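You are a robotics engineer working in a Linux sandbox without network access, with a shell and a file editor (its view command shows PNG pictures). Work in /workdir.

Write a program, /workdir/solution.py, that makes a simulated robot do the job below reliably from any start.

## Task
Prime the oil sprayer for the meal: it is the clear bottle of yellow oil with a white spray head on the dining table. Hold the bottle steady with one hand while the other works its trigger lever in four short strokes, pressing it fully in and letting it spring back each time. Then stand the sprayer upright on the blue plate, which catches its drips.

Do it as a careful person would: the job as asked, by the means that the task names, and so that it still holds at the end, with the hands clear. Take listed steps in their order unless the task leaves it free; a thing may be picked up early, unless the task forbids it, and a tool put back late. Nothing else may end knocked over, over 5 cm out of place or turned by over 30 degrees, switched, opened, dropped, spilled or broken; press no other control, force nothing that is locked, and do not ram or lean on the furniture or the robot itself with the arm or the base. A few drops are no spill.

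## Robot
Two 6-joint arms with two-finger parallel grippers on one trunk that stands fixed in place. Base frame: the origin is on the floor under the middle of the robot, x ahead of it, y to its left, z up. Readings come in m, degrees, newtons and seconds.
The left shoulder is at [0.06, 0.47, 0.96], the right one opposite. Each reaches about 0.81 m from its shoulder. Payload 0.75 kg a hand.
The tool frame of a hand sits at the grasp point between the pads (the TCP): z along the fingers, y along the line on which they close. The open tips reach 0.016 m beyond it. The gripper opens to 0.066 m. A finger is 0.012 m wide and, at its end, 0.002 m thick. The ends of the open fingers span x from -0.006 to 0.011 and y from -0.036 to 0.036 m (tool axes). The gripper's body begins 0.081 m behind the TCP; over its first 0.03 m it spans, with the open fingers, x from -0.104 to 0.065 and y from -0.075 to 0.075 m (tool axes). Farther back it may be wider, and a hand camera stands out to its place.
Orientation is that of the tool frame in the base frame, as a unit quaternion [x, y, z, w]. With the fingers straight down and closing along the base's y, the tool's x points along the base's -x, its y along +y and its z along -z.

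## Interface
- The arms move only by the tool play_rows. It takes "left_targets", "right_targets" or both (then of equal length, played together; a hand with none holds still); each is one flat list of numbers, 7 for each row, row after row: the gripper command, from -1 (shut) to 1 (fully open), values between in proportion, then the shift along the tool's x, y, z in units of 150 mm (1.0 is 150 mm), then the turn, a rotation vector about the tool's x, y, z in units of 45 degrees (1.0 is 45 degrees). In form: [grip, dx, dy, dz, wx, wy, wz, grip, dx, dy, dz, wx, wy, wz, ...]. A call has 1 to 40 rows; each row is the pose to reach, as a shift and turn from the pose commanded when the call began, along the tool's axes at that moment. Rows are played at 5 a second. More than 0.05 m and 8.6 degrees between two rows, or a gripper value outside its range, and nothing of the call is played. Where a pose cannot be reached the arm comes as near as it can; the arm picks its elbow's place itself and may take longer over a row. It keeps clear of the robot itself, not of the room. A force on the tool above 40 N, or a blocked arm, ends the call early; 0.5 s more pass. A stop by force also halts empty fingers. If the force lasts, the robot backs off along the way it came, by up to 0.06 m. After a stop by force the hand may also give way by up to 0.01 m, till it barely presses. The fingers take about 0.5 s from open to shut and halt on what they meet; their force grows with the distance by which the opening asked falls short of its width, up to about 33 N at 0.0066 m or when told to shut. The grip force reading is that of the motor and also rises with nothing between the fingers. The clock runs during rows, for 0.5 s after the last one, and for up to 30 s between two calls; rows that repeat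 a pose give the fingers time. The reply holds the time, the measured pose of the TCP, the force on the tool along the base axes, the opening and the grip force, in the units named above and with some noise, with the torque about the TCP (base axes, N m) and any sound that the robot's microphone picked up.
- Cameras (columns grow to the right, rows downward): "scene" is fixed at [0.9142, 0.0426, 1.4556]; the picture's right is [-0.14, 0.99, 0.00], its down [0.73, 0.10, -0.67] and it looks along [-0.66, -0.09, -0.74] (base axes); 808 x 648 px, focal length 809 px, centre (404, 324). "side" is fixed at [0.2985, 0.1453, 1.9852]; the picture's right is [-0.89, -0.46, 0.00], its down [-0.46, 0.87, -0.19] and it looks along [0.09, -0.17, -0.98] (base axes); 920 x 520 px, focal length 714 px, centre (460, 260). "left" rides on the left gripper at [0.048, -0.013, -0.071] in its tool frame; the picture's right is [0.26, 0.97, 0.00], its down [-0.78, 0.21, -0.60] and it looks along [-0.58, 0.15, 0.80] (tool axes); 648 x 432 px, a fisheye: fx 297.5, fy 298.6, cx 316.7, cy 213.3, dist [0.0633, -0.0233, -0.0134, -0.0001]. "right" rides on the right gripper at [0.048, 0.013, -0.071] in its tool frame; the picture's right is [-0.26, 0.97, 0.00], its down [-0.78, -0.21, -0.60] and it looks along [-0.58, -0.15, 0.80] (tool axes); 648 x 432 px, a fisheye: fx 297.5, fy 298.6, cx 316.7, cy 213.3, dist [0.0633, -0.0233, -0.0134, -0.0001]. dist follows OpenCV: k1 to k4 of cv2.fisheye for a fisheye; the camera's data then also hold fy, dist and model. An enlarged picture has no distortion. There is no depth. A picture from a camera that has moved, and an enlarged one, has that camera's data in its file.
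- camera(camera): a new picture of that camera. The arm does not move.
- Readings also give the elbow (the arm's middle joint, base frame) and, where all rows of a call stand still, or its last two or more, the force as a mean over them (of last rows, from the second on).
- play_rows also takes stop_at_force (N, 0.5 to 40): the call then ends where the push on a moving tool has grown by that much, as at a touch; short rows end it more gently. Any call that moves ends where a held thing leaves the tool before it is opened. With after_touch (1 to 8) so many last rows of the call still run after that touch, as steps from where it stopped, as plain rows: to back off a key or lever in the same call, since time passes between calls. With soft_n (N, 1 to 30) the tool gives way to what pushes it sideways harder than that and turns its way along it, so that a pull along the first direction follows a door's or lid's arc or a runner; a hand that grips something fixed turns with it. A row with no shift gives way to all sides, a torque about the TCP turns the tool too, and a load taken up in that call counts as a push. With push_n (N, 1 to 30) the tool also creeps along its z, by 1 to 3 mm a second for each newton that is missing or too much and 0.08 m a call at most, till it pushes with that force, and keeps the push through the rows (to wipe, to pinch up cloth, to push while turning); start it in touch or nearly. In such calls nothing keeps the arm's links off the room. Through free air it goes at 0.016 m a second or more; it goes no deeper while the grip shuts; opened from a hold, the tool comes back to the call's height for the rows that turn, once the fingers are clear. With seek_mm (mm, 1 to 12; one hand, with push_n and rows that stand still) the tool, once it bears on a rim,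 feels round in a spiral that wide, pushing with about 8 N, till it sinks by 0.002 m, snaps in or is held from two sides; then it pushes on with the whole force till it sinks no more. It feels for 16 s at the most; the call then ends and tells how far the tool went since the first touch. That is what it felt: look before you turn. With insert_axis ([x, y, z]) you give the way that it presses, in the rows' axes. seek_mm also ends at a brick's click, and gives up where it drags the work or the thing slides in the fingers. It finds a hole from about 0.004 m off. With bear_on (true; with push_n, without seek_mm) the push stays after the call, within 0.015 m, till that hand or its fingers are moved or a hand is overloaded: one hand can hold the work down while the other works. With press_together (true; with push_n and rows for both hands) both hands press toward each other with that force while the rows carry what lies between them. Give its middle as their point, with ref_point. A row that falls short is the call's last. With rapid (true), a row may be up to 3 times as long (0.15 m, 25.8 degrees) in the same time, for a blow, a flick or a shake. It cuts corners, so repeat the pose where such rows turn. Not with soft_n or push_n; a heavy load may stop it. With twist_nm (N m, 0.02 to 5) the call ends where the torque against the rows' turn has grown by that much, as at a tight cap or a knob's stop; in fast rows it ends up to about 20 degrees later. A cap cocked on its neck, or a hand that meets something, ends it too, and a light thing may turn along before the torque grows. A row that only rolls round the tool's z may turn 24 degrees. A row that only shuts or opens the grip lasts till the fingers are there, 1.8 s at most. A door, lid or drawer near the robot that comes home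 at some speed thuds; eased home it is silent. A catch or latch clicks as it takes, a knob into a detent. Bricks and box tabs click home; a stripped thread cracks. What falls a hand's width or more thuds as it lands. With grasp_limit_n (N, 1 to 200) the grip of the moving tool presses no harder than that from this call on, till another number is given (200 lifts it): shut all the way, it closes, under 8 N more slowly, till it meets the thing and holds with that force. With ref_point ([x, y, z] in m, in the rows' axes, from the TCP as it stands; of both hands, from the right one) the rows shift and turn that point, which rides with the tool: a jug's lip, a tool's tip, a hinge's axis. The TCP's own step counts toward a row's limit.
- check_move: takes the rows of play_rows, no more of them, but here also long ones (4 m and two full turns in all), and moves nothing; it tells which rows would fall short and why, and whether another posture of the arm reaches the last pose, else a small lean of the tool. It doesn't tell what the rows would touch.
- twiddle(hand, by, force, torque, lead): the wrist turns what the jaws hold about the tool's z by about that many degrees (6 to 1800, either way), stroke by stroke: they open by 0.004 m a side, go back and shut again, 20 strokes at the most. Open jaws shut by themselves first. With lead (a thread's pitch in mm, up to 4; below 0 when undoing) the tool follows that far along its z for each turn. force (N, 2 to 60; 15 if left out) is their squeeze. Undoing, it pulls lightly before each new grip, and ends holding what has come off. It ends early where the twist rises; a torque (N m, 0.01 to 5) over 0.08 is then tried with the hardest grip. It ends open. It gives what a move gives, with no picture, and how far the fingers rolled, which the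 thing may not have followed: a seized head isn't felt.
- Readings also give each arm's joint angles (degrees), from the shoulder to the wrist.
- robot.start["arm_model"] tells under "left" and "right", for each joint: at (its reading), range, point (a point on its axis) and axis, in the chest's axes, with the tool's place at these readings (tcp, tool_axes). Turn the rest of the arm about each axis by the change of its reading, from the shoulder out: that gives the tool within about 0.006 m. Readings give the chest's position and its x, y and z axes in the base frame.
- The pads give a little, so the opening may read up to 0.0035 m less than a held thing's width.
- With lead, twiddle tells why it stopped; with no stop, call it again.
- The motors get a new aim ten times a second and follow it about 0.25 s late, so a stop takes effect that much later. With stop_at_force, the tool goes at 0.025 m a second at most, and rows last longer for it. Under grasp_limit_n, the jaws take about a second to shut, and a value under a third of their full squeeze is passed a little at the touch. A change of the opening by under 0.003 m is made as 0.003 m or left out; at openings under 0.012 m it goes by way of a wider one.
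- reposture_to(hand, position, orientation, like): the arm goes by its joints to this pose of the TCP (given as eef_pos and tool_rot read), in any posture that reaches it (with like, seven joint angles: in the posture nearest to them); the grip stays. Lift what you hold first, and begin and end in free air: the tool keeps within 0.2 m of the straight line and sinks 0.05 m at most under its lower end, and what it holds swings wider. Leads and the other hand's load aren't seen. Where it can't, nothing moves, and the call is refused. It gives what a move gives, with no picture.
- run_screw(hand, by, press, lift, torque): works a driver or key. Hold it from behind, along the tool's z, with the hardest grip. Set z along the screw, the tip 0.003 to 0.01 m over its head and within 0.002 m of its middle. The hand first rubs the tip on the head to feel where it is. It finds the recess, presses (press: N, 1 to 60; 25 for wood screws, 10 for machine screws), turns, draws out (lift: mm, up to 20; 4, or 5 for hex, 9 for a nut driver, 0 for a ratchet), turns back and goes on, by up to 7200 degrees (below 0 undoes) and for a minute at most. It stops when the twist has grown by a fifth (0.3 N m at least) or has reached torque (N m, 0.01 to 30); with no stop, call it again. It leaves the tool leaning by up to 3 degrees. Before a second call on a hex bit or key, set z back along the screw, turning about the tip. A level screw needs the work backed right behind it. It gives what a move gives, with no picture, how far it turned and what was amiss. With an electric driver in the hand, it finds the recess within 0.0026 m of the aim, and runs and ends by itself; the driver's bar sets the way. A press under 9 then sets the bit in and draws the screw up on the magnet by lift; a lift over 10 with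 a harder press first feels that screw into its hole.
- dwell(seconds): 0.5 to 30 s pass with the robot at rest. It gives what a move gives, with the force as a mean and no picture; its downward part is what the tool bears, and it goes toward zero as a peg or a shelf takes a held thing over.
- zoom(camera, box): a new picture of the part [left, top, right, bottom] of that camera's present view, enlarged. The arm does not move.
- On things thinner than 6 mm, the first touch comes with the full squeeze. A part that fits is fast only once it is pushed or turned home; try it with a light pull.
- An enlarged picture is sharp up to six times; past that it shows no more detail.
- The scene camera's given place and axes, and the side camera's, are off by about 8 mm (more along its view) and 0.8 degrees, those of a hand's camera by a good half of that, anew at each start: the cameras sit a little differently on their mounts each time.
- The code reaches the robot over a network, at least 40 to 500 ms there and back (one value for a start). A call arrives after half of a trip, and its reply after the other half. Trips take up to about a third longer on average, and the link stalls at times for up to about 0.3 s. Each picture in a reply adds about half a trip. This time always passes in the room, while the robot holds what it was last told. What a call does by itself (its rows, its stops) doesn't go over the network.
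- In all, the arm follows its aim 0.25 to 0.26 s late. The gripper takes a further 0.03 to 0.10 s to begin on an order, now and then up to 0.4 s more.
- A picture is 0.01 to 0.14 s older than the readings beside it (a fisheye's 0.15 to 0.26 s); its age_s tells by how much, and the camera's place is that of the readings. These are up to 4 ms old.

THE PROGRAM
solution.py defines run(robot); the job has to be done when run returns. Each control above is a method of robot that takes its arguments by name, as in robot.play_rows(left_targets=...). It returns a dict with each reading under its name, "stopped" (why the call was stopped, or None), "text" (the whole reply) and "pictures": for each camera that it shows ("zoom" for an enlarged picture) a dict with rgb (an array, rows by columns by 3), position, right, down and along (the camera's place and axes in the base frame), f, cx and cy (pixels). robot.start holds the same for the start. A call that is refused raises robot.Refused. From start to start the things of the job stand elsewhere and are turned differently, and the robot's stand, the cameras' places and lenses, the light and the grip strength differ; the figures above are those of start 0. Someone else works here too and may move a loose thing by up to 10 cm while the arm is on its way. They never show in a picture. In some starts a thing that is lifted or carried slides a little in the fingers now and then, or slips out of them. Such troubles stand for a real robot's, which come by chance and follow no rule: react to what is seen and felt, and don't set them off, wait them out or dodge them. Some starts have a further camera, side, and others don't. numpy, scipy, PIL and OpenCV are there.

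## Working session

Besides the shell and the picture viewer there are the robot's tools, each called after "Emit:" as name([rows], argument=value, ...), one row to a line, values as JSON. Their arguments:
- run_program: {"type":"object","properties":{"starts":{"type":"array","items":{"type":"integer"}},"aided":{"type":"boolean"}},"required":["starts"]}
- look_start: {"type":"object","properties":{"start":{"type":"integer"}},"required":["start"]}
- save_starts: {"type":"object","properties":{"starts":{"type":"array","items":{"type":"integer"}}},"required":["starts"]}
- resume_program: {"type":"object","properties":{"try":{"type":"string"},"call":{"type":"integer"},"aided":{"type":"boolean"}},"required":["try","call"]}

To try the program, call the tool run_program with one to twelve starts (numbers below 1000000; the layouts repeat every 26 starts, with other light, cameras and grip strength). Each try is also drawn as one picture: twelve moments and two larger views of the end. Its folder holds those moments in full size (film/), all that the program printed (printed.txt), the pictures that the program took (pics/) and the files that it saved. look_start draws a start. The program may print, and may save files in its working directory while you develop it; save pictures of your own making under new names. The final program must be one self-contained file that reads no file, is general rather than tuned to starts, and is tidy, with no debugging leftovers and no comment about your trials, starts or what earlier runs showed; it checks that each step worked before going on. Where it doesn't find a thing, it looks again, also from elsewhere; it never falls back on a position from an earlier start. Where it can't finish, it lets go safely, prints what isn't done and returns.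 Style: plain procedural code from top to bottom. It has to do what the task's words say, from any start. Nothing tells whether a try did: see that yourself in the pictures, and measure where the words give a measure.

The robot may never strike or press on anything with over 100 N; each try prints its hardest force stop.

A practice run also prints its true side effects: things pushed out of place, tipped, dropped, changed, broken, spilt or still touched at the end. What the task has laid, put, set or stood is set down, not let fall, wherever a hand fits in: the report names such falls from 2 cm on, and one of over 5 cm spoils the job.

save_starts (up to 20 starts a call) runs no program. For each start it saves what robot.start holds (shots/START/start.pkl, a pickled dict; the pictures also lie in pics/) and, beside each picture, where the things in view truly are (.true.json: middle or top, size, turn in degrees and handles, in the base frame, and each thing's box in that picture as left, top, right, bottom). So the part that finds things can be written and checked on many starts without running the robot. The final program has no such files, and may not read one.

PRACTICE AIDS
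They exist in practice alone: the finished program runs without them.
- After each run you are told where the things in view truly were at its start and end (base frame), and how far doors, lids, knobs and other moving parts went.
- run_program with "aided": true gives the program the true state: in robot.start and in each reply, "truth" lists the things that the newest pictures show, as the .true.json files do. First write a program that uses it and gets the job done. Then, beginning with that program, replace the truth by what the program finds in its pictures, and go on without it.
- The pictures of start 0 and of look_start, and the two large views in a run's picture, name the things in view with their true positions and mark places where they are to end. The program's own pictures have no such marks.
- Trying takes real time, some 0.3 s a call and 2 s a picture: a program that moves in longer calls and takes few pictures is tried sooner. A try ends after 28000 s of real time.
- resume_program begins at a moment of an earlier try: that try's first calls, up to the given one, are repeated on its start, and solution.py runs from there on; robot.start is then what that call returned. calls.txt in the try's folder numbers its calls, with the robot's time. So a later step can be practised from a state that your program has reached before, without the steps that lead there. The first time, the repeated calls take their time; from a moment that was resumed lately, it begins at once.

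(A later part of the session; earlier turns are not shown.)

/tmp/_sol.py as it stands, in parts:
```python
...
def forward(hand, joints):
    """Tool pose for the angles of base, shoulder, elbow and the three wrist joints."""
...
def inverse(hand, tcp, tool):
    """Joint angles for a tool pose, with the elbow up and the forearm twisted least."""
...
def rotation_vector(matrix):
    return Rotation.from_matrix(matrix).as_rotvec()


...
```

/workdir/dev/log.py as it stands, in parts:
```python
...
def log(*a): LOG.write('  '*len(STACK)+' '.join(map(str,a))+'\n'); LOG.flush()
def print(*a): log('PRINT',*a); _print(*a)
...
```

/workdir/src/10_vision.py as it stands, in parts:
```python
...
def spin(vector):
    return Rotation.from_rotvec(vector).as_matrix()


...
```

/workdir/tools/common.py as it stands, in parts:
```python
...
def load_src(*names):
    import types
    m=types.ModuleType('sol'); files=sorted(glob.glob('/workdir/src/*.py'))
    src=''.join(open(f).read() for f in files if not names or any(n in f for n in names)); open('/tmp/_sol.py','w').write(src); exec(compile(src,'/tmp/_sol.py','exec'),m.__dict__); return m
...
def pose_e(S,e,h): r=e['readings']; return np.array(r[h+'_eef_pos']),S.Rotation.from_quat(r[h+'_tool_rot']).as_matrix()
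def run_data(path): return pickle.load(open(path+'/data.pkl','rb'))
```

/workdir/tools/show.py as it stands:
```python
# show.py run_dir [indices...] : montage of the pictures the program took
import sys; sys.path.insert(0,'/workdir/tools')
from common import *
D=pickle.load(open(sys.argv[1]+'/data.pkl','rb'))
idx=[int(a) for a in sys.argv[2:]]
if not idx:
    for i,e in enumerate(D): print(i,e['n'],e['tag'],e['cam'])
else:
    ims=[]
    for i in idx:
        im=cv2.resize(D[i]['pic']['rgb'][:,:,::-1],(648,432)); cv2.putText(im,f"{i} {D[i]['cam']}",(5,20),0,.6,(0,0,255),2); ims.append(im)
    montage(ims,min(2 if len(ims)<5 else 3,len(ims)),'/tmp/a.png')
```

```bash
cd /workdir; sed -n '9,200p' runs/011_start0/log.txt | cut -c1-330 | grep -v '^  File\|^    [a-z~^]* *[~^]' ; python3 tools/show.py runs/011_start0
```

```text
plan_grasp namespace(hand='right', grasp=np.int64(60), foot=array([ 0.50643783, -0.08124139,  0.75      ]), direction=np.int64(100), side=1, cost=np.float64(1.3972022205708765))
>grasp #5 right 60
  travel r [ 0.432 -0.235  1.063] F[-0.1, -0.2, 6.8] o0.066 err [-1.4 -0.2  1.4] q[16.4, -8.2, 0.0, 118.1, 66.6, 40.9, -86.4] t9.0
  drive r [ 0.433 -0.236  0.88 ] F[0.6, 0.6, 6.8] o0.066 err [-0.2 -0.7 -1.8] [-0.2  0.1 -0.3] t11.2 [true (0.490,-0.125,0.750) nz 145 tilt 0 trig -0.0]
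  fit foot [ 0.5087 -0.1335  0.753 ] lean [4.  4.4] nz 148.0 q {'oil': 0.64, 'head': 0.43}
  drive r [ 0.478 -0.193  0.873] F[-9.2, -3.9, 6.5] o0.066 err [1.7 1.  0.6] [-0.3  0.2 -0.3] t14.2 [true (0.490,-0.125,0.750) nz 145 tilt 0 trig -0.0]
  fit foot [ 0.5095 -0.1309  0.7544] lean [-1.  -2.7] nz 147.9 q {'oil': 0.82, 'head': 0.6}
  drive r [ 0.49  -0.166  0.866] F[-7.0, -4.7, 7.3] o0.066 err [1.4 3.2 1.2] [ 0.5 -0.5  0.5] t16.8 [true (0.490,-0.125,0.750) nz 145 tilt 0 trig -0.0]
  fit foot [ 0.5089 -0.1343  0.7559] lean [-0.6 -1.5] nz 147.9 q {'oil': 0.73, 'head': 0.61}
  drive r [ 0.509 -0.134  0.869] F[-11.5, -5.2, 5.8] o0.066 err [1.7 2.9 1.2] [ 0.3 -0.3  0.3] t19.9 [true (0.490,-0.125,0.750) nz 145 tilt 0 trig -0.0]
  drive r [ 0.509 -0.136  0.867] F[9.6, 5.1, -9.3] o0.066 err [ 0.8  1.2 -1. ] [ 0.2 -0.3 -0.2] t21.1 [true (0.490,-0.125,0.750) nz 145 tilt 0 trig -0.0]
  fit foot [ 0.5057 -0.1333  0.7548] lean [-0.2 -1.4] nz 147.9 q {'oil': 0.66, 'head': 0.64}
  set_grip r [ 0.507 -0.136  0.867] F[10.4, 5.3, -4.0] o0.0568 [true (0.491,-0.126,0.750) nz 144 tilt 0 trig -0.0]
  fit foot [ 0.507  -0.1343  0.7551] lean [-0.1 -1.4] nz 147.9 q {'oil': 0.7, 'head': 0.65}
  fit_nozzle foot [ 0.507  -0.1341  0.7552] lean [-0.2 -1.5] nz 142.3 q {'oil': 0.7, 'head': 0.61, 'nozzle': 0.44, 'trigger': 0.8}
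<grasp grip point in tool [ 0.2 -0.2 -1.5] axis [-55.4  -0.8 -14.4] nozzle 82.7 shift [ 0.002 -0.019  0.005] [true (0.491,-0.126,0.750) nz 144 tilt 0 trig -0.0]
>carry #17 [ 0.506 -0.081  0.75 ] 100 0.034
  drive r [ 0.506 -0.134  0.891] F[4.6, 1.7, -14.9] o0.0568 err [ -1.6  -0.9 -10. ] [-0.6  1.3 -0.3] t26.3 [true (0.491,-0.124,0.772) nz 144 tilt 2 trig -0.0]
  drive r [ 0.508 -0.132  0.901] F[-1.2, 0.3, -14.4] o0.0568 err [0.8 0.6 0.3] [-0.3 -0.2  0.2] t27.5 [true (0.493,-0.123,0.782) nz 145 tilt 1 trig -0.0]
  drive r [ 0.51  -0.098  0.904] F[-17.2, -5.8, 0.4] o0.0568 err [1.4 0.7 3.9] [ 0.4 -1.1 -0.2] t30.1 [true (0.499,-0.095,0.781) nz -177 tilt 2 trig -0.0]
  drive r [ 0.508 -0.099  0.901] F[-16.0, -3.9, 1.0] o0.0568 err [-0.2  0.4 -0. ] [ 0.3  0.3 -0.1] t31.4 [true (0.498,-0.096,0.777) nz -177 tilt 2 trig -0.0]
>prime #21 1
  >approach_trigger #21 left 1
    travel l [0.418 0.067 1.083] F[3.0, -0.7, 5.3] o0.066 err [-0.1  0.7  1.8] q[39.5, 5.6, 0.0, 97.8, 52.8, 31.1, -64.0] t33.4
    drive l [0.417 0.064 0.931] F[3.7, -2.3, 5.7] o0.066 err [-0.8 -2.6 -0.3] [-0.1  0.   0.5] t35.4 [true (0.498,-0.096,0.777) nz -177 tilt 2 trig -0.0]
    fit foot [ 0.4997 -0.0948  0.7782] lean [0.3 0.9] nz -177.8 q {'oil': 0.76, 'head': 0.52}
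    drive l [0.413 0.024 0.952] F[-9.7, 10.4, 5.8] o0.066 err [-1.3 -0.5 -1.3] [ 0.3  0.3 -0.5] t38.9 [true (0.498,-0.096,0.776) nz -177 tilt 2 trig -0.0]
    drive l [ 0.413 -0.015  0.952] F[-9.9, 12.8, 4.3] o0.066 err [-1.6 -1.1  0.9] [-0.7  0.1 -0.3] t40.9 [true (0.499,-0.096,0.776) nz -177 tilt 2 trig -0.0]
    set_grip l [ 0.413 -0.015  0.95 ] F[-7.9, 9.2, 3.1] o0.0 [true (0.499,-0.096,0.776) nz -177 tilt 2 trig -0.0]
    drive l [ 0.416 -0.091  0.948] F[-10.4, 16.6, 4.1] o0.0 err [ 0.4  1.2 -1.6] [ 0.   0.3 -0.1] t45.0 [true (0.499,-0.096,0.776) nz -177 tilt 2 trig -0.0]
    drive l [ 0.415 -0.094  0.95 ] F[-8.3, 13.8, 2.0] o0.0 err [-0.9 -1.6  0. ] [0.1 0.1 0.1] t46.2 [true (0.499,-0.096,0.776) nz -177 tilt 2 trig -0.0]
  <approach_trigger foot [ 0.4999 -0.0942  0.7738] lean [-0.7  1.9] nz -177.3 q {'head': 0.58, 'nozzle': 0.36, 'trigger': 0.9}
  trigger_angle 1.5 grip point in tool [ 0.3  0.1 -1.8] axis [-55.2  -1.  -15.2] nozzle 82.7 [true (0.499,-0.096,0.776) nz -177 tilt 2 trig -0.0]
  shift_commands l [ 0.444 -0.1    0.957] F[-18.7, 16.5, 3.9] o0.0 cmd [45.  2.  0.] [0. 0. 0.] moved [29.4 -6.6  7.5] [-0.4 -0.3 -1.7] | r [ 0.513 -0.103  0.899] F[-3.6, -2.8, 0.7] o0.0568 cmd [0. 0. 0.] [0. 0. 0.] moved [ 3.8 -4.4 -0. ] [-0.1  0.8 -0.7] t47.7
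  trigger_angle -0.25 grip point in tool [ 0.5  0.1 -2. ] axis [-54.7  -1.1 -16.9] nozzle 82.1 [true (0.503,-0.101,0.776) nz -178 tilt 2 trig -0.0]
  shift_commands l [ 0.448 -0.099  0.955] F[-18.7, 13.7, 6.6] o0.0 cmd [54.  9. -5.] [0.3 0.3 1.3] moved [32.5 -5.5  4.9] [-0.3 -0.2 -1.1] | r [ 0.513 -0.102  0.898] F[-9.1, -6.1, -1.2] o0.0568 cmd [-3.  4.  0.] [ 0.1 -0.6  0.6] moved [ 3.6 -3.4 -0.9] [-0.5  0.7 -0.9] t48.9
  trigger_angle 1.5 grip point in tool [ 0.7  0.  -2.2] axis [-54.6  -1.1 -17.3] nozzle 80.9 [true (0.503,-0.100,0.775) nz -178 tilt 2 trig 3.7]
  shift_commands l [ 0.451 -0.097  0.953] F[-23.0, 10.5, 7.8] o0.0 cmd [64. 15. -9.] [0.5 0.4 2.2] moved [35.7 -3.5  3.5] [-0.1 -0.5 -1.3] | r [ 0.512 -0.101  0.898] F[-7.4, -5.3, -0.8] o0.0568 cmd [-6.  6.  1.] [ 0.5 -1.2  1.3] moved [ 3.3 -1.6 -0.8] [-0.3  0.7 -0.7] t50.1
  trigger_angle 5.5 grip point in tool [ 0.6  0.  -2.1] axis [-54.7  -1.1 -17.1] nozzle 80.3 [true (0.502,-0.098,0.775) nz -178 tilt 2 trig 7.9]
  shift_commands l [ 0.456 -0.097  0.953] F[-21.0, 8.1, 7.9] o0.0 cmd [ 73.  20. -11.] [0.7 0.8 3.3] moved [40.6 -3.6  2.9] [-0.4 -0.3 -0.9] | r [ 0.513 -0.1    0.899] F[14.4, 4.0, -2.1] o0.0568 cmd [-9.  8.  1.] [ 0.7 -1.8  1.9] moved [ 4.1 -1.3  0.2] [ 0.2  0.1 -0.9] t51.4
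  trigger_angle 11.25 grip point in tool [ 0.6 -0.  -2.2] axis [-54.5  -1.2 -17.5] nozzle 80.2 [true (0.503,-0.098,0.776) nz -178 tilt 2 trig 12.5]
  shift_commands l [ 0.458 -0.098  0.951] F[-28.4, 11.7, 8.0] o0.0 cmd [ 82.  24. -13.] [0.9 1.1 4. ] moved [42.9 -4.6  1.3] [-0.1  0.  -0.7] | r [ 0.512 -0.101  0.898] F[1.2, -1.1, -2.4] o0.0568 cmd [-12.   9.   1.] [ 0.6 -1.9  2.6] moved [ 3.  -1.6 -0.7] [-0.  -0.  -0.5] t52.5
  trigger_angle 15.0 grip point in tool [ 0.8 -0.  -2.3] axis [-54.4  -1.3 -17.9] nozzle 80.2 [true (0.502,-0.099,0.774) nz -177 tilt 2 trig 15.3]
  shift_commands l [ 0.458 -0.1    0.951] F[-31.8, 9.8, 6.4] o0.0 cmd [ 92.  30. -14.] [1.  1.1 4.5] moved [43.2 -6.6  0.7] [ 0.  -0.2 -1.2] | r [ 0.512 -0.101  0.898] F[8.3, 1.3, -4.0] o0.0566 cmd [-14.  10.   2.] [ 0.6 -1.8  3. ] moved [ 2.7 -1.9 -1.4] [-0.2 -0.1 -0.5] t53.5
  trigger_angle 14.5 grip point in tool [ 1.  -0.1 -2.6] axis [-53.9  -1.6 -19.3] nozzle 80.0 [true (0.502,-0.100,0.773) nz -177 tilt 3 trig 15.3]
  shift_commands l [ 0.459 -0.101  0.95 ] F[-30.9, 4.6, 9.6] o0.0 cmd [101.  38. -14.] [1.  1.2 5.5] moved [43.7 -7.2  0.6] [-0.  -0.  -1.3] | r [ 0.51  -0.101  0.898] F[6.5, -0.2, -3.1] o0.0566 cmd [-16.  11.   3.] [ 0.8 -1.8  3.3] moved [ 1.3 -1.6 -0.8] [-0.1  0.1 -0. ] t54.7
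  trigger_angle 16.0 grip point in tool [ 1.1 -0.1 -2.6] axis [-53.7  -1.7 -20. ] nozzle 80.4 [true (0.501,-0.100,0.773) nz -177 tilt 4 trig 16.9]
  shift_commands l [ 0.459 -0.101  0.95 ] F[-34.3, 3.3, 7.1] o0.0 cmd [110.  45. -14.] [1.  1.3 6.5] moved [43.9 -7.6  0.6] [-0.   0.2 -1.3] | r [ 0.51  -0.1    0.898] F[8.3, -0.2, -4.1] o0.0566 cmd [-17.  13.   4.] [ 0.9 -1.9  3.4] moved [ 1.  -1.3 -0.8] [-0.1  0.1 -0. ] t55.8
  trigger_angle 16.5 grip point in tool [ 1.2 -0.1 -2.7] axis [-53.5  -1.8 -20.4] nozzle 80.3 [true (0.501,-0.100,0.772) nz -177 tilt 5 trig 16.9]
  shift_commands l [ 0.459 -0.102  0.95 ] F[-34.6, -4.0, 10.2] o0.0 cmd [120.  54. -14.] [1.1 1.1 7.5] moved [44.1 -7.9  0.3] [-0.2 -0.1 -1.4] | r [ 0.51  -0.1    0.898] F[20.4, 2.6, -5.9] o0.0566 cmd [-18.  14.   4.] [ 1.  -2.   3.4] moved [ 0.6 -1.  -1. ] [-0.   0.1  0.1] t56.8
  trigger_angle 17.0 grip point in tool [ 1.3 -0.2 -2.8] axis [-53.3  -1.9 -21.1] nozzle 80.4 [true (0.500,-0.099,0.771) nz -177 tilt 5 trig 17.3]
  shift_commands l [ 0.45  -0.108  0.951] F[-2.6, -10.1, -0.5] o0.0 cmd [129.  62. -14.] [1.2 1.2 8.6] moved [ 34.5 -14.3   1.5] [-0.5 -0.3 -2.5] | r [ 0.513 -0.103  0.894] F[2.1, 0.8, -3.4] o0.0564 cmd [-19.  14.   5.] [ 1.  -2.1  3.3] moved [ 3.7 -4.4 -4.8] [-0.8  0.5 -0.6] t58.4
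  trigger_angle 0.0 grip point in tool [ 4.  -0.2 -3.4] axis [-51.7  -2.1 -24.6] nozzle 80.1 [true (0.503,-0.104,0.767) nz -177 tilt 7 trig 2.8]
  shift_commands l [ 0.453 -0.104  0.951] F[3.0, -21.3, -0.4] o0.0 cmd [138.  75. -14.] [ 1.6  1.4 10.6] moved [38.1 -9.9  0.7] [-0.3 -0.1 -1.8] | r [ 0.512 -0.1    0.895] F[5.8, 2.8, -5.3] o0.0564 cmd [-22.  18.   9.] [ 1.6 -2.4  3.8] moved [ 2.6 -1.2 -3.9] [-0.3  0.8 -0.9] t59.6
  trigger_angle 6.5 grip point in tool [ 2.9 -0.2 -3.2] axis [-52.2  -2.  -23.6] nozzle 80.7 [true (0.502,-0.100,0.767) nz -178 tilt 7 trig 7.7]
  shift_commands l [ 0.456 -0.101  0.95 ] F[-3.9, -16.9, -1.5] o0.0 cmd [147.  85. -15.] [ 1.8  1.6 12.1] moved [40.9 -7.6  0.3] [-0.2 -0.1 -1.3] | r [ 0.512 -0.1    0.896] F[1.9, 2.3, -5.6] o0.0564 cmd [-24.  19.  12.] [ 1.9 -3.1  4.5] moved [ 2.8 -0.8 -3.3] [-0.3  1.1 -1.1] t60.7
  trigger_angle 8.75 grip point in tool [ 1.5 -0.2 -3.1] axis [-52.8  -2.1 -22.1] nozzle 80.7 [true (0.503,-0.099,0.768) nz -178 tilt 6 trig 10.5]
  shift_commands l [ 0.457 -0.101  0.95 ] F[-18.3, -4.8, 1.3] o0.0 cmd [156.  93. -14.] [ 2.   1.6 13.1] moved [42.  -6.9  0.1] [ 0.1  0.1 -1.3] | r [ 0.511 -0.1    0.896] F[-2.9, 0.3, -7.3] o0.0564 cmd [-26.  20.  15.] [ 2.2 -4.   5.3] moved [ 1.6 -0.9 -2.9] [-0.2  0.9 -0.5] t61.8
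  trigger_angle 12.25 grip point in tool [ 1.5 -0.2 -3. ] axis [-53.2  -2.2 -21.1] nozzle 80.9 [true (0.501,-0.099,0.769) nz -178 tilt 6 trig 13.3]
  shift_commands l [ 0.459 -0.1    0.951] F[-22.4, -1.9, 0.7] o0.0 cmd [165. 101. -14.] [ 2.   1.6 14.1] moved [43.9 -6.7  1. ] [ 0.3  0.2 -0.8] | r [ 0.511 -0.1    0.898] F[2.4, 2.8, -7.0] o0.0564 cmd [-27.  20.  17.] [ 2.4 -4.7  5.7] moved [ 2.4 -0.5 -1.4] [-0.2  0.6 -0.4] t63.0
  trigger_angle 14.25 grip point in tool [ 1.5 -0.2 -3. ] axis [-53.3  -2.3 -21. ] nozzle 81.0 [true (0.502,-0.099,0.771) nz -177 tilt 5 trig 14.8]
  shift_commands l [ 0.334 -0.135  0.947] F[10.6, -17.4, -8.9] o0.0 cmd [0. 0. 0.] [0. 0. 0.] moved [-81.3 -41.1  -3.2] [-0.1 -0.7 -8.7] | r [ 0.524 -0.114  0.895] F[-13.5, -3.9, 1.0] o0.0563 cmd [0. 0. 0.] [0. 0. 0.] moved [ 15.4 -14.9  -4.6] [-1.3  1.8 -2.9] t66.1
  TROUBLE the trigger does not go fully in
Traceback (most recent call last):
<run_path>.Trouble: the trigger does not go fully in

END calls 61 cpu 11.5 [true (0.515,-0.112,0.770) nz 178 tilt 4 trig -0.0]
0 3 survey scene
1 4 survey right
2 5 survey left
3 8 grasp right
4 10 grasp right
5 12 grasp right
6 15 grasp right
7 17 grasp right
8 24 prime/approach_trigger left
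9 26 prime/approach_trigger left
10 28 prime/approach_trigger left
11 32 prime right
12 34 prime right
13 36 prime right
14 38 prime right
15 40 prime right
16 42 prime right
17 44 prime right
18 46 prime right
19 48 prime right
20 50 prime right
21 52 prime right
22 54 prime right
23 56 prime right
24 58 prime right
25 60 prime right
```

```bash
cd /workdir; sed -n '45,56p' runs/011_start0/calls.txt | cut -c1-400; python3 - <<'EOF'
import pickle
D=pickle.load(open('/workdir/runs/011_start0/data.pkl','rb'))
for i in (20,21,22): print(D[i]['readings']['text'][:1500]); print('---')
EOF
python3 tools/show.py runs/011_start0 8 9 10 11 16 20
```

```text
45 54.7 s play_rows
46 54.8 s camera
47 55.8 s play_rows
48 55.9 s camera
49 56.8 s play_rows
50 56.9 s camera
51 58.4 s play_rows
52 58.5 s camera
53 59.6 s play_rows
54 59.7 s camera
55 60.7 s play_rows
56 60.8 s camera
t: 56.8
left_eef_pos: [0.4591, -0.1017, 0.9502]
left_tool_rot: [0.418, 0.614, -0.378, 0.553]
left_force: [-34.6, -4.0, 10.2]
left_wrist_torque: [0.36, 0.17, 0.07]
left_opening: 0.0
left_gripper_force: 25.3
left_joint angles: [49.8, 44.6, 0.0, 77.9, 142.6, 31.8, -148.9]
left_elbow: [0.2231, 0.2771, 1.132]
right_eef_pos: [0.5097, -0.1, 0.8982]
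right_tool_rot: [0.606, -0.506, -0.469, -0.396]
right_force: [20.4, 2.6, -5.9]
right_wrist_torque: [-0.22, 0.71, 0.14]
right_opening: 0.0566
right_gripper_force: 31.9
right_joint angles: [20.4, 48.8, 0.0, 74.6, 83.4, 73.6, -121.5]
right_elbow: [0.3081, -0.3779, 1.1129]
left joints allow a turn about the tool's z of: [20.0, -320.0]
right joints allow a turn about the tool's z of: [300.0, -50.0]
chest position: [0.0, -0.0001, 0.96]
chest axes: [[1.0, 0.0, -0.0001], [0.0, 1.0, 0.0], [0.0001, 0.0, 1.0]]
---
t: 58.4
left_eef_pos: [0.4495, -0.1081, 0.9514]
left_tool_rot: [0.423, 0.608, -0.385, 0.551]
left_force: [-2.6, -10.1, -0.5]
left_wrist_torque: [-0.08, 0.11, 0.06]
left_opening: 0.0
left_gripper_force: 25.0
left_joint angles: [50.6, 44.6, 0.0, 77.8, 142.0, 32.2, -148.5]
left_elbow: [0.2199, 0.2739, 1.1321]
right_eef_pos: [0.5128, -0.1034, 0.8944]
right_tool_rot: [0.604, -0.514, -0.465, -0.393]
right_force: [2.1, 0.8, -3.4]
right_wrist_torque: [0.14, 0.21, 0.19]
right_opening: 0.0564
right_gripper_force: 32.0
right_joint angles: [20.0, 48.9, 0.0, 74.6, 82.9, 73.0, -121.0]
right_elbow: [0.3091, -0.3789, 1.1121]
left joints allow a turn about the tool's z of: [20.0, -320.0]
right joints allow a turn about the tool's z of: [290.0, -50.0]
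chest position: [-0.0001, -0.0001, 0.96]
chest axes: [[1.0, 0.0, -0.0001], [0.0, 1.0, 0.0], [0.0001, 0.0, 1.0]]
---
t: 59.6
left_eef_pos: [0.4531, -0.1037, 0.9506]
left_tool_rot: [0.42, 0.612, -0.381, 0.552]
left_force: [3.0, -21.3, -0.4]
left_wrist_torque: [0.18, 0.01, 0.0]
left_opening: 0.0
left_gripper_force: 25.3
left_joint angles: [50.3, 44.3, 0.0, 78.5, 143.0, 32.1, -149.3]
left_elbow: [0.2212, 0.2761, 1.133]
right_eef_pos: [0.5117, -0.1002, 0.8953]
right_tool_rot: [0.6, -0.515, -0.468, -0.395]
right_force: [5.8, 2.8, -5.3]
right_wrist_torque: [-0.14, 0.35, 0.23]
right_opening: 0.0564
right_gripper_force: 32.4
right_joint angles: [20.4, 48.9, 0.0, 74.8, 83.7, 72.8, -120.9]
right_elbow: [0.3092, -0.378, 1.112]
left joints allow a turn about the tool's z of: [20.0, -320.0]
right joints allow a turn about the tool's z of: [290.0, -50.0]
chest position: [-0.0001, -0.0001, 0.96]
chest axes: [[1.0, 0.0, -0.0001], [0.0, 1.0, 0.0], [0.0001, 0.0, 1.0]]
---
```

View /tmp/a.png

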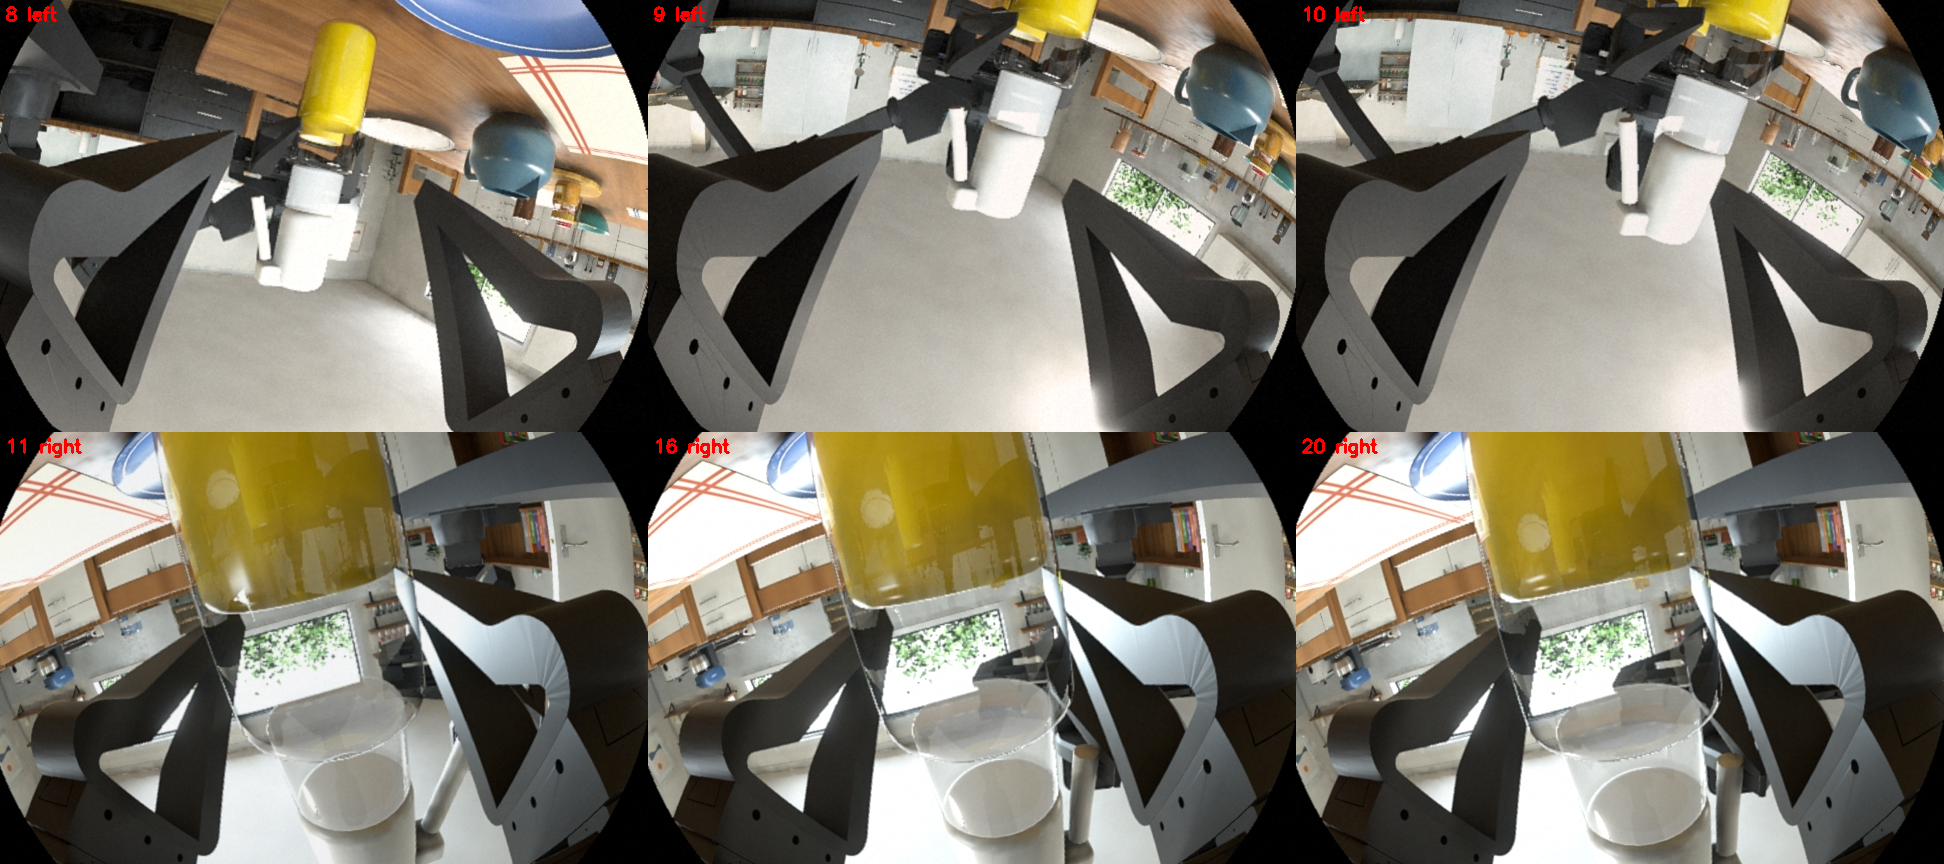

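```bash
cd /workdir; cat > /tmp/t8.py <<'EOF'
import sys,re; sys.path.insert(0,'/workdir/tools')
from common import *
np.set_printoptions(suppress=True,linewidth=200,precision=2)
S=load_src(); D=run_data('/workdir/runs/011_start0')
L=[l for l in open('/workdir/runs/011_start0/log.txt') if 'shift_commands l' in l]
def jac(h,q):
    p,R=S.forward(h,q); J=[]
    for e in np.eye(6):
        p2,R2=S.forward(h,q+0.01*e); J.append(np.r_[p2-p,S.rotation_vector(R2@R.T)]/np.radians(.01))
    return np.array(J)
for hi,h in enumerate(('left','right')):
    p0,R0=pose_e(S,D[11],h); q0=S.inverse(h,p0,R0); print(h,q0)
    for k in range(0,11):
        e=D[11+k]; p,R=pose_e(S,e,h); q=S.inverse(h,p,R); r=e['readings']
        tau=jac(h,q)@np.r_[r[h+'_force'],r[h+'_wrist_torque']]
        if k:
            m=re.findall(r'cmd \[(.*?)\] \[(.*?)\]',L[k-1])[hi]; c=np.array(m[0].split(),float)/1e3; w=np.radians(np.array(m[1].split(),float))
        else: c=w=np.zeros(3)
        qc=S.inverse(h,p0+c,S.spin(w)@R0)
        print(k,'trig',e['truth']['oil sprayer trigger']['now'],'dq',q-q0,'cmd-q',qc-q,'tau',tau)
    print('unit x force torque',jac(h,q0)@[1,0,0,0,0,0],'unit y',jac(h,q0)@[0,1,0,0,0,0],'unit z',jac(h,q0)@[0,0,1,0,0,0])
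EOF
python3 /tmp/t8.py; ls runs; tail -30 runs/005_start0/printed.txt | cut -c1-250
```

```text
left [-53.83  38.85  89.18  24.28 -34.16 -19.18]
0 trig -0.0 dq [0. 0. 0. 0. 0. 0.] cmd-q [0. 0. 0. 0. 0. 0.] tau [ 0.09 -1.28  2.34  0.33 -0.35  0.06]
1 trig -0.0 dq [ 2.93  3.23 -7.77 10.61  1.64 -9.46] cmd-q [ 1.39  0.93 -0.55 -0.29  0.25  0.17] tau [-4.39 -2.81  2.64  0.86 -1.67 -0.13]
2 trig 3.7 dq [ 3.09  3.54 -7.95 10.05  1.9  -9.1 ] cmd-q [ 2.05  0.93 -0.15 -0.62  0.13  0.51] tau [-5.6  -4.67  1.02  1.02 -2.33  0.05]
3 trig 7.9 dq [ 3.58  3.81 -8.15 11.03  1.51 -9.44] cmd-q [ 2.53  1.25 -0.38 -1.42  0.55  0.75] tau [-8.72 -4.92  1.11  1.17 -2.42 -0.17]
4 trig 12.5 dq [ 3.86  4.38 -9.06 11.05  1.74 -9.87] cmd-q [ 2.99  1.01  0.04 -1.54  0.91  0.9 ] tau [-8.9  -5.35  0.12  1.32 -2.84  0.03]
5 trig 15.3 dq [  3.92   4.8   -9.79  11.47   2.34 -10.55] cmd-q [ 3.74  1.15 -0.14 -1.15  0.82  0.61] tau [-11.51  -5.34   1.45   1.57  -3.26  -0.16]
6 trig 15.3 dq [  3.97   5.22 -10.55  12.7    2.42 -11.42] cmd-q [ 4.78  1.18 -0.14 -0.99  0.79  0.33] tau [-14.31  -4.34   2.14   1.95  -3.62  -0.18]
7 trig 16.9 dq [  4.01   5.38 -10.86  13.14   2.48 -11.95] cmd-q [ 5.73  0.96  0.26 -1.4   0.75  0.76] tau [-15.78  -6.14   0.34   2.16  -3.83   0.09]
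8 trig 16.9 dq [  4.     5.44 -11.02  13.28   2.59 -12.33] cmd-q [ 6.65  0.99  0.19 -1.5   0.83  0.97] tau [-18.4   -4.93   1.12   2.29  -4.44  -0.17]
9 trig 17.3 dq [  4.02   5.62 -11.13  13.11   2.31 -11.9 ] cmd-q [ 7.77  0.85  0.23 -1.11  1.1   0.6 ] tau [-21.31  -6.51  -0.61   2.59  -4.67  -0.03]
10 trig 2.8 dq [  3.16   5.62 -11.12  13.25   1.83 -12.  ] cmd-q [ 9.57  0.85  0.11 -1.26  1.86  0.62] tau [-5.38  0.3  -0.89  0.38 -0.68 -0.14]
unit x force torque [ 0.56 -0.01 -0.12 -0.1   0.05  0.  ] unit y [ 0.36  0.01  0.17 -0.04  0.04  0.  ] unit z [ 0.   -0.66 -0.43 -0.04 -0.19  0.  ]
right [  20.47   48.49   74.97   83.58   73.42 -121.63]
0 trig -0.0 dq [0. 0. 0. 0. 0. 0.] cmd-q [0. 0. 0. 0. 0. 0.] tau [ 1.04  0.1   1.08 -0.43  0.85  0.02]
1 trig -0.0 dq [-0.57  0.05 -0.09 -0.02  0.04  0.84] cmd-q [ 0.57 -0.05  0.09  0.02 -0.04 -0.84] tau [ 0.52  0.17  1.02 -0.51  1.2   0.18]
2 trig 3.7 dq [-0.42 -0.01 -0.03 -0.18 -0.36  0.96] cmd-q [ 0.92  0.02  0.    0.2   0.31 -1.56] tau [ 0.78  1.65  2.97 -1.18  1.86  0.33]
3 trig 7.9 dq [-0.24  0.15 -0.29 -0.08 -0.34  1.05] cmd-q [ 1.01 -0.2   0.38  0.22  0.65 -2.49] tau [ 0.37  1.47  2.6  -1.19  1.24  0.43]
4 trig 12.5 dq [-0.25  0.14 -0.18  0.47 -0.41  0.11] cmd-q [ 1.31 -0.26  0.49 -0.29  0.87 -2.38] tau [-3.35  0.96 -1.88  1.08 -2.53  0.62]
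5 trig 15.3 dq [-0.24  0.15 -0.19  0.09 -0.25  0.08] cmd-q [ 1.5  -0.35  0.55 -0.29  1.06 -2.42] tau [-1.34  1.9   1.15 -0.19 -0.76  0.67]
6 trig 15.3 dq [-0.25  0.13 -0.13 -0.09 -0.3   0.04] cmd-q [ 1.66 -0.46  0.52 -0.26  1.34 -2.22] tau [-2.77  2.31 -0.02  0.32 -2.03  0.65]
7 trig 16.9 dq [-0.21  0.18 -0.27 -0.24  0.14  0.22] cmd-q [ 1.77 -0.63  0.84 -0.    1.11 -2.56] tau [-2.88  1.96  0.22  0.19 -1.76  0.67]
8 trig 16.9 dq [-0.17  0.15 -0.2  -0.2   0.1   0.19] cmd-q [ 1.97 -0.68  0.77  0.1   1.06 -2.56] tau [-3.26  2.42  0.15  0.18 -1.83  0.64]
9 trig 17.3 dq [-0.14  0.23 -0.24 -0.13  0.23  0.11] cmd-q [ 2.08 -0.84  1.03  0.23  0.82 -2.76] tau [-6.24  2.75 -1.88  1.02 -3.91  0.68]
10 trig 2.8 dq [-0.5   0.39 -0.25 -0.62 -0.32  0.66] cmd-q [ 2.5  -1.35  1.52  0.82  1.2  -3.52] tau [-0.22  1.87  0.63 -0.24 -0.42  0.13]
unit x force torque [-0.37 -0.06 -0.2   0.09 -0.17  0.  ] unit y [ 0.45 -0.02 -0.08  0.06 -0.   -0.  ] unit z [ 0.   -0.55 -0.29  0.16  0.1   0.  ]
003_start15
004_start0
005_start0
006_start0
007_start0
008_start0
008_start1
008_start10
008_start11
008_start2
008_start3
008_start4
008_start5
008_start6
008_start7
008_start8
008_start9
009_start10
009_start12
009_start13
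009_start14
009_start15
009_start16
009_start17
009_start18
009_start19
009_start20
009_start21
009_start22
010_start0
011_start0
 move left err mm [-6.   1.7 -6.8] deg [ 0.9  1.  -0.2] F [-13.4, 6.4, 4.8] t 33.5
 move left err mm [-0.2 -0.3 -0.5] deg [-0.   0.   0.1] F [-13.1, 5.9, 4.4] t 34.5
presser fit [ 0.00102825 -0.00049951  0.00287038] 163.4416402247382 {'head': 0.595906674861908, 'nozzle': 0.666039228439331, 'trigger': 0.8880417346954346}
 move left err mm [3.5 3.  1.7] deg None F [-11.2, 11.9, 3.0] t 40.6
 move left err mm [ 1.2 -0.7  1.5] deg None F [-8.2, 7.9, 4.3] t 41.6
ready t 41.6 spr [0.472, -0.017, 0.904] yaw -16.0 tilt 0 trig -0.0 | L [0.3995, 0.0059, 0.9641] [-8.2, 7.9, 4.3] 0.0 | R [0.4908, -0.0289, 0.9127] [-3.9, -4.2, 0.4] 0.0581 33.2
push 5 t 43.1 spr [0.472, -0.017, 0.904] yaw -16.0 tilt 0 trig -0.0 | L [0.4013, 0.0041, 0.9629] [-12.5, 11.4, 2.7] 0.0 | R [0.4908, -0.0288, 0.9125] [-3.7, -2.0, 0.0] 0.0581 32.9
push 10 t 44.2 spr [0.472, -0.017, 0.904] yaw -16.0 tilt 0 trig -0.0 | L [0.4048, 0.0017, 0.9619] [-13.3, 10.6, 2.4] 0.0 | R [0.4907, -0.0288, 0.9124] [-3.7, -1.9, -0.5] 0.0581 33.0
push 15 t 45.2 spr [0.472, -0.017, 0.904] yaw -16.0 tilt 0 trig -0.0 | L [0.4092, 0.0006, 0.9621] [-14.2, 11.1, 3.9] 0.0 | R [0.4907, -0.0287, 0.9123] [-3.1, -1.9, 0.6] 0.0581 33.2
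push 20 t 46.2 spr [0.472, -0.017, 0.904] yaw -16.0 tilt 0 trig -0.0 | L [0.4146, -0.0001, 0.962] [-13.2, 11.0, 2.2] 0.0 | R [0.4907, -0.0285, 0.9125] [-3.8, -2.2, -0.5] 0.0581 32.8
push 25 t 47.4 spr [0.473, -0.018, 0.904] yaw -16.0 tilt 0 trig -0.0 | L [0.4177, -0.0019, 0.9628] [-15.6, 12.4, 2.8] 0.0 | R [0.4921, -0.03, 0.9122] [-2.6, -3.9, 0.1] 0.0581 32.9
push 30 t 48.4 spr [0.476, -0.021, 0.904] yaw -17.0 tilt 1 trig -0.0 | L [0.4209, -0.0043, 0.963] [-16.7, 12.8, 3.2] 0.0 | R [0.4951, -0.033, 0.9123] [-0.6, -5.1, -0.7] 0.0581 32.6
push 35 t 49.4 spr [0.479, -0.023, 0.904] yaw -17.0 tilt 1 trig 0.4 | L [0.4245, -0.007, 0.9627] [-18.1, 14.1, 4.3] 0.0 | R [0.4978, -0.0355, 0.912] [0.9, -6.0, -0.8] 0.0581 32.7
push 40 t 50.5 spr [0.481, -0.025, 0.904] yaw -17.0 tilt 2 trig 1.8 | L [0.4274, -0.0097, 0.9624] [-19.4, 14.9, 3.9] 0.0 | R [0.4994, -0.0372, 0.912] [1.4, -6.2, -0.4] 0.0581 32.4
push 45 t 51.6 spr [0.483, -0.026, 0.903] yaw -18.0 tilt 2 trig 3.3 | L [0.4306, -0.0115, 0.9618] [-21.4, 14.9, 4.2] 0.0 | R [0.5013, -0.0384, 0.912] [1.4, -6.2, -1.6] 0.0581 32.7
push 50 t 52.6 spr [0.485, -0.028, 0.903] yaw -18.0 tilt 3 trig 5.0 | L [0.4339, -0.0139, 0.9615] [-22.2, 15.7, 4.5] 0.0 | R [0.5029, -0.04, 0.912] [3.0, -6.0, -1.0] 0.0581 32.8
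push 55 t 53.7 spr [0.487, -0.03, 0.904] yaw -18.0 tilt 4 trig 6.6 | L [0.438, -0.0164, 0.9613] [-24.8, 15.9, 3.5] 0.0 | R [0.505, -0.0418, 0.9121] [3.0, -7.9, -1.5] 0.0581 32.6
push 60 t 54.7 spr [0.489, -0.031, 0.903] yaw -19.0 tilt 4 trig 8.6 | L [0.4418, -0.0188, 0.9606] [-25.1, 16.6, 4.5] 0.0 | R [0.5071, -0.0436, 0.9121] [3.9, -7.7, -0.5] 0.0581 32.7
push 65 t 55.9 spr [0.49, -0.033, 0.903] yaw -19.0 tilt 5 trig 10.0 | L [0.4446, -0.0207, 0.9606] [-26.9, 17.4, 2.6] 0.0 | R [0.5086, -0.045, 0.9121] [5.3, -8.4, -0.4] 0.0581 32.7
push 70 t 56.9 spr [0.492, -0.034, 0.903] yaw -19.0 tilt 6 trig 11.7 | L [0.4478, -0.0233, 0.9602] [-28.1, 17.8, 5.0] 0.0 | R [0.5101, -0.046, 0.9123] [5.8, -9.3, -1.7] 0.0581 32.5
push 75 t 57.9 spr [0.494, -0.036, 0.903] yaw -20.0 tilt 6 trig 13.5 | L [0.4513, -0.0258, 0.9598] [-30.1, 17.0, 3.2] 0.0 | R [0.5121, -0.0477, 0.9119] [7.3, -9.7, -0.9] 0.0581 32.4
push 80 t 59.0 spr [0.495, -0.037, 0.903] yaw -20.0 tilt 7 trig 15.0 | L [0.4541, -0.0276, 0.9592] [-30.6, 17.4, 3.8] 0.0 | R [0.5135, -0.0489, 0.912] [7.7, -8.8, -1.1] 0.0581 33.3
back 10 t 60.1 spr [0.495, -0.037, 0.9] yaw -20.0 tilt 6 trig 13.0 | L [0.4517, -0.0271, 0.9565] [2.8, -9.1, 2.2] 0.0 | R [0.5129, -0.0492, 0.9087] [8.8, -7.7, -4.7] 0.0581 32.7
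back 20 t 61.2 spr [0.49, -0.033, 0.899] yaw -19.0 tilt 6 trig 9.4 | L [0.4433, -0.0224, 0.9562] [4.9, -9.3, 0.3] 0.0 | R [0.5085, -0.0448, 0.908] [6.8, -4.7, -3.7] 0.0581 32.9
back 30 t 62.2 spr [0.486, -0.03, 0.899] yaw -18.0 tilt 6 trig 6.3 | L [0.4361, -0.0182, 0.9564] [7.0, -10.7, -0.8] 0.0 | R [0.5043, -0.0412, 0.9074] [5.9, -2.2, -3.7] 0.0581 32.8
back 40 t 63.2 spr [0.482, -0.026, 0.898] yaw -17.0 tilt 5 trig 3.3 | L [0.4288, -0.014, 0.9566] [7.7, -11.7, -1.2] 0.0 | R [0.5001, -0.0371, 0.9068] [3.7, -0.6, -3.5] 0.0581 32.6
back 50 t 64.2 spr [0.478, -0.023, 0.898] yaw -17.0 tilt 5 trig -0.0 | L [0.4231, -0.0088, 0.9522] [9.9, -11.4, -3.7] 0.0 | R [0.4972, -0.0346, 0.9067] [1.8, 0.5, -2.5] 0.0581 33.0
back 60 t 65.2 spr [0.473, -0.019, 0.899] yaw -16.0 tilt 6 trig -0.0 | L [0.4183, -0.0027, 0.9436] [14.2, -11.4, -8.6] 0.0 | R [0.4918, -0.0294, 0.9077] [0.2, 0.0, -2.3] 0.0581 32.7
back 70 t 66.2 spr [0.473, -0.019, 0.899] yaw -16.0 tilt 6 trig -0.0 | L [0.4106, 0.0014, 0.9434] [15.2, -10.3, -8.2] 0.0 | R [0.4917, -0.0293, 0.9077] [0.0, 0.3, -2.8] 0.0581 32.5
back 80 t 67.2 spr [0.473, -0.019, 0.899] yaw -16.0 tilt 6 trig -0.0 | L [0.4025, 0.0043, 0.9426] [14.4, -11.1, -7.3] 0.0 | R [0.4916, -0.0293, 0.9077] [-1.2, 0.8, -2.3] 0.0581 32.9
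```

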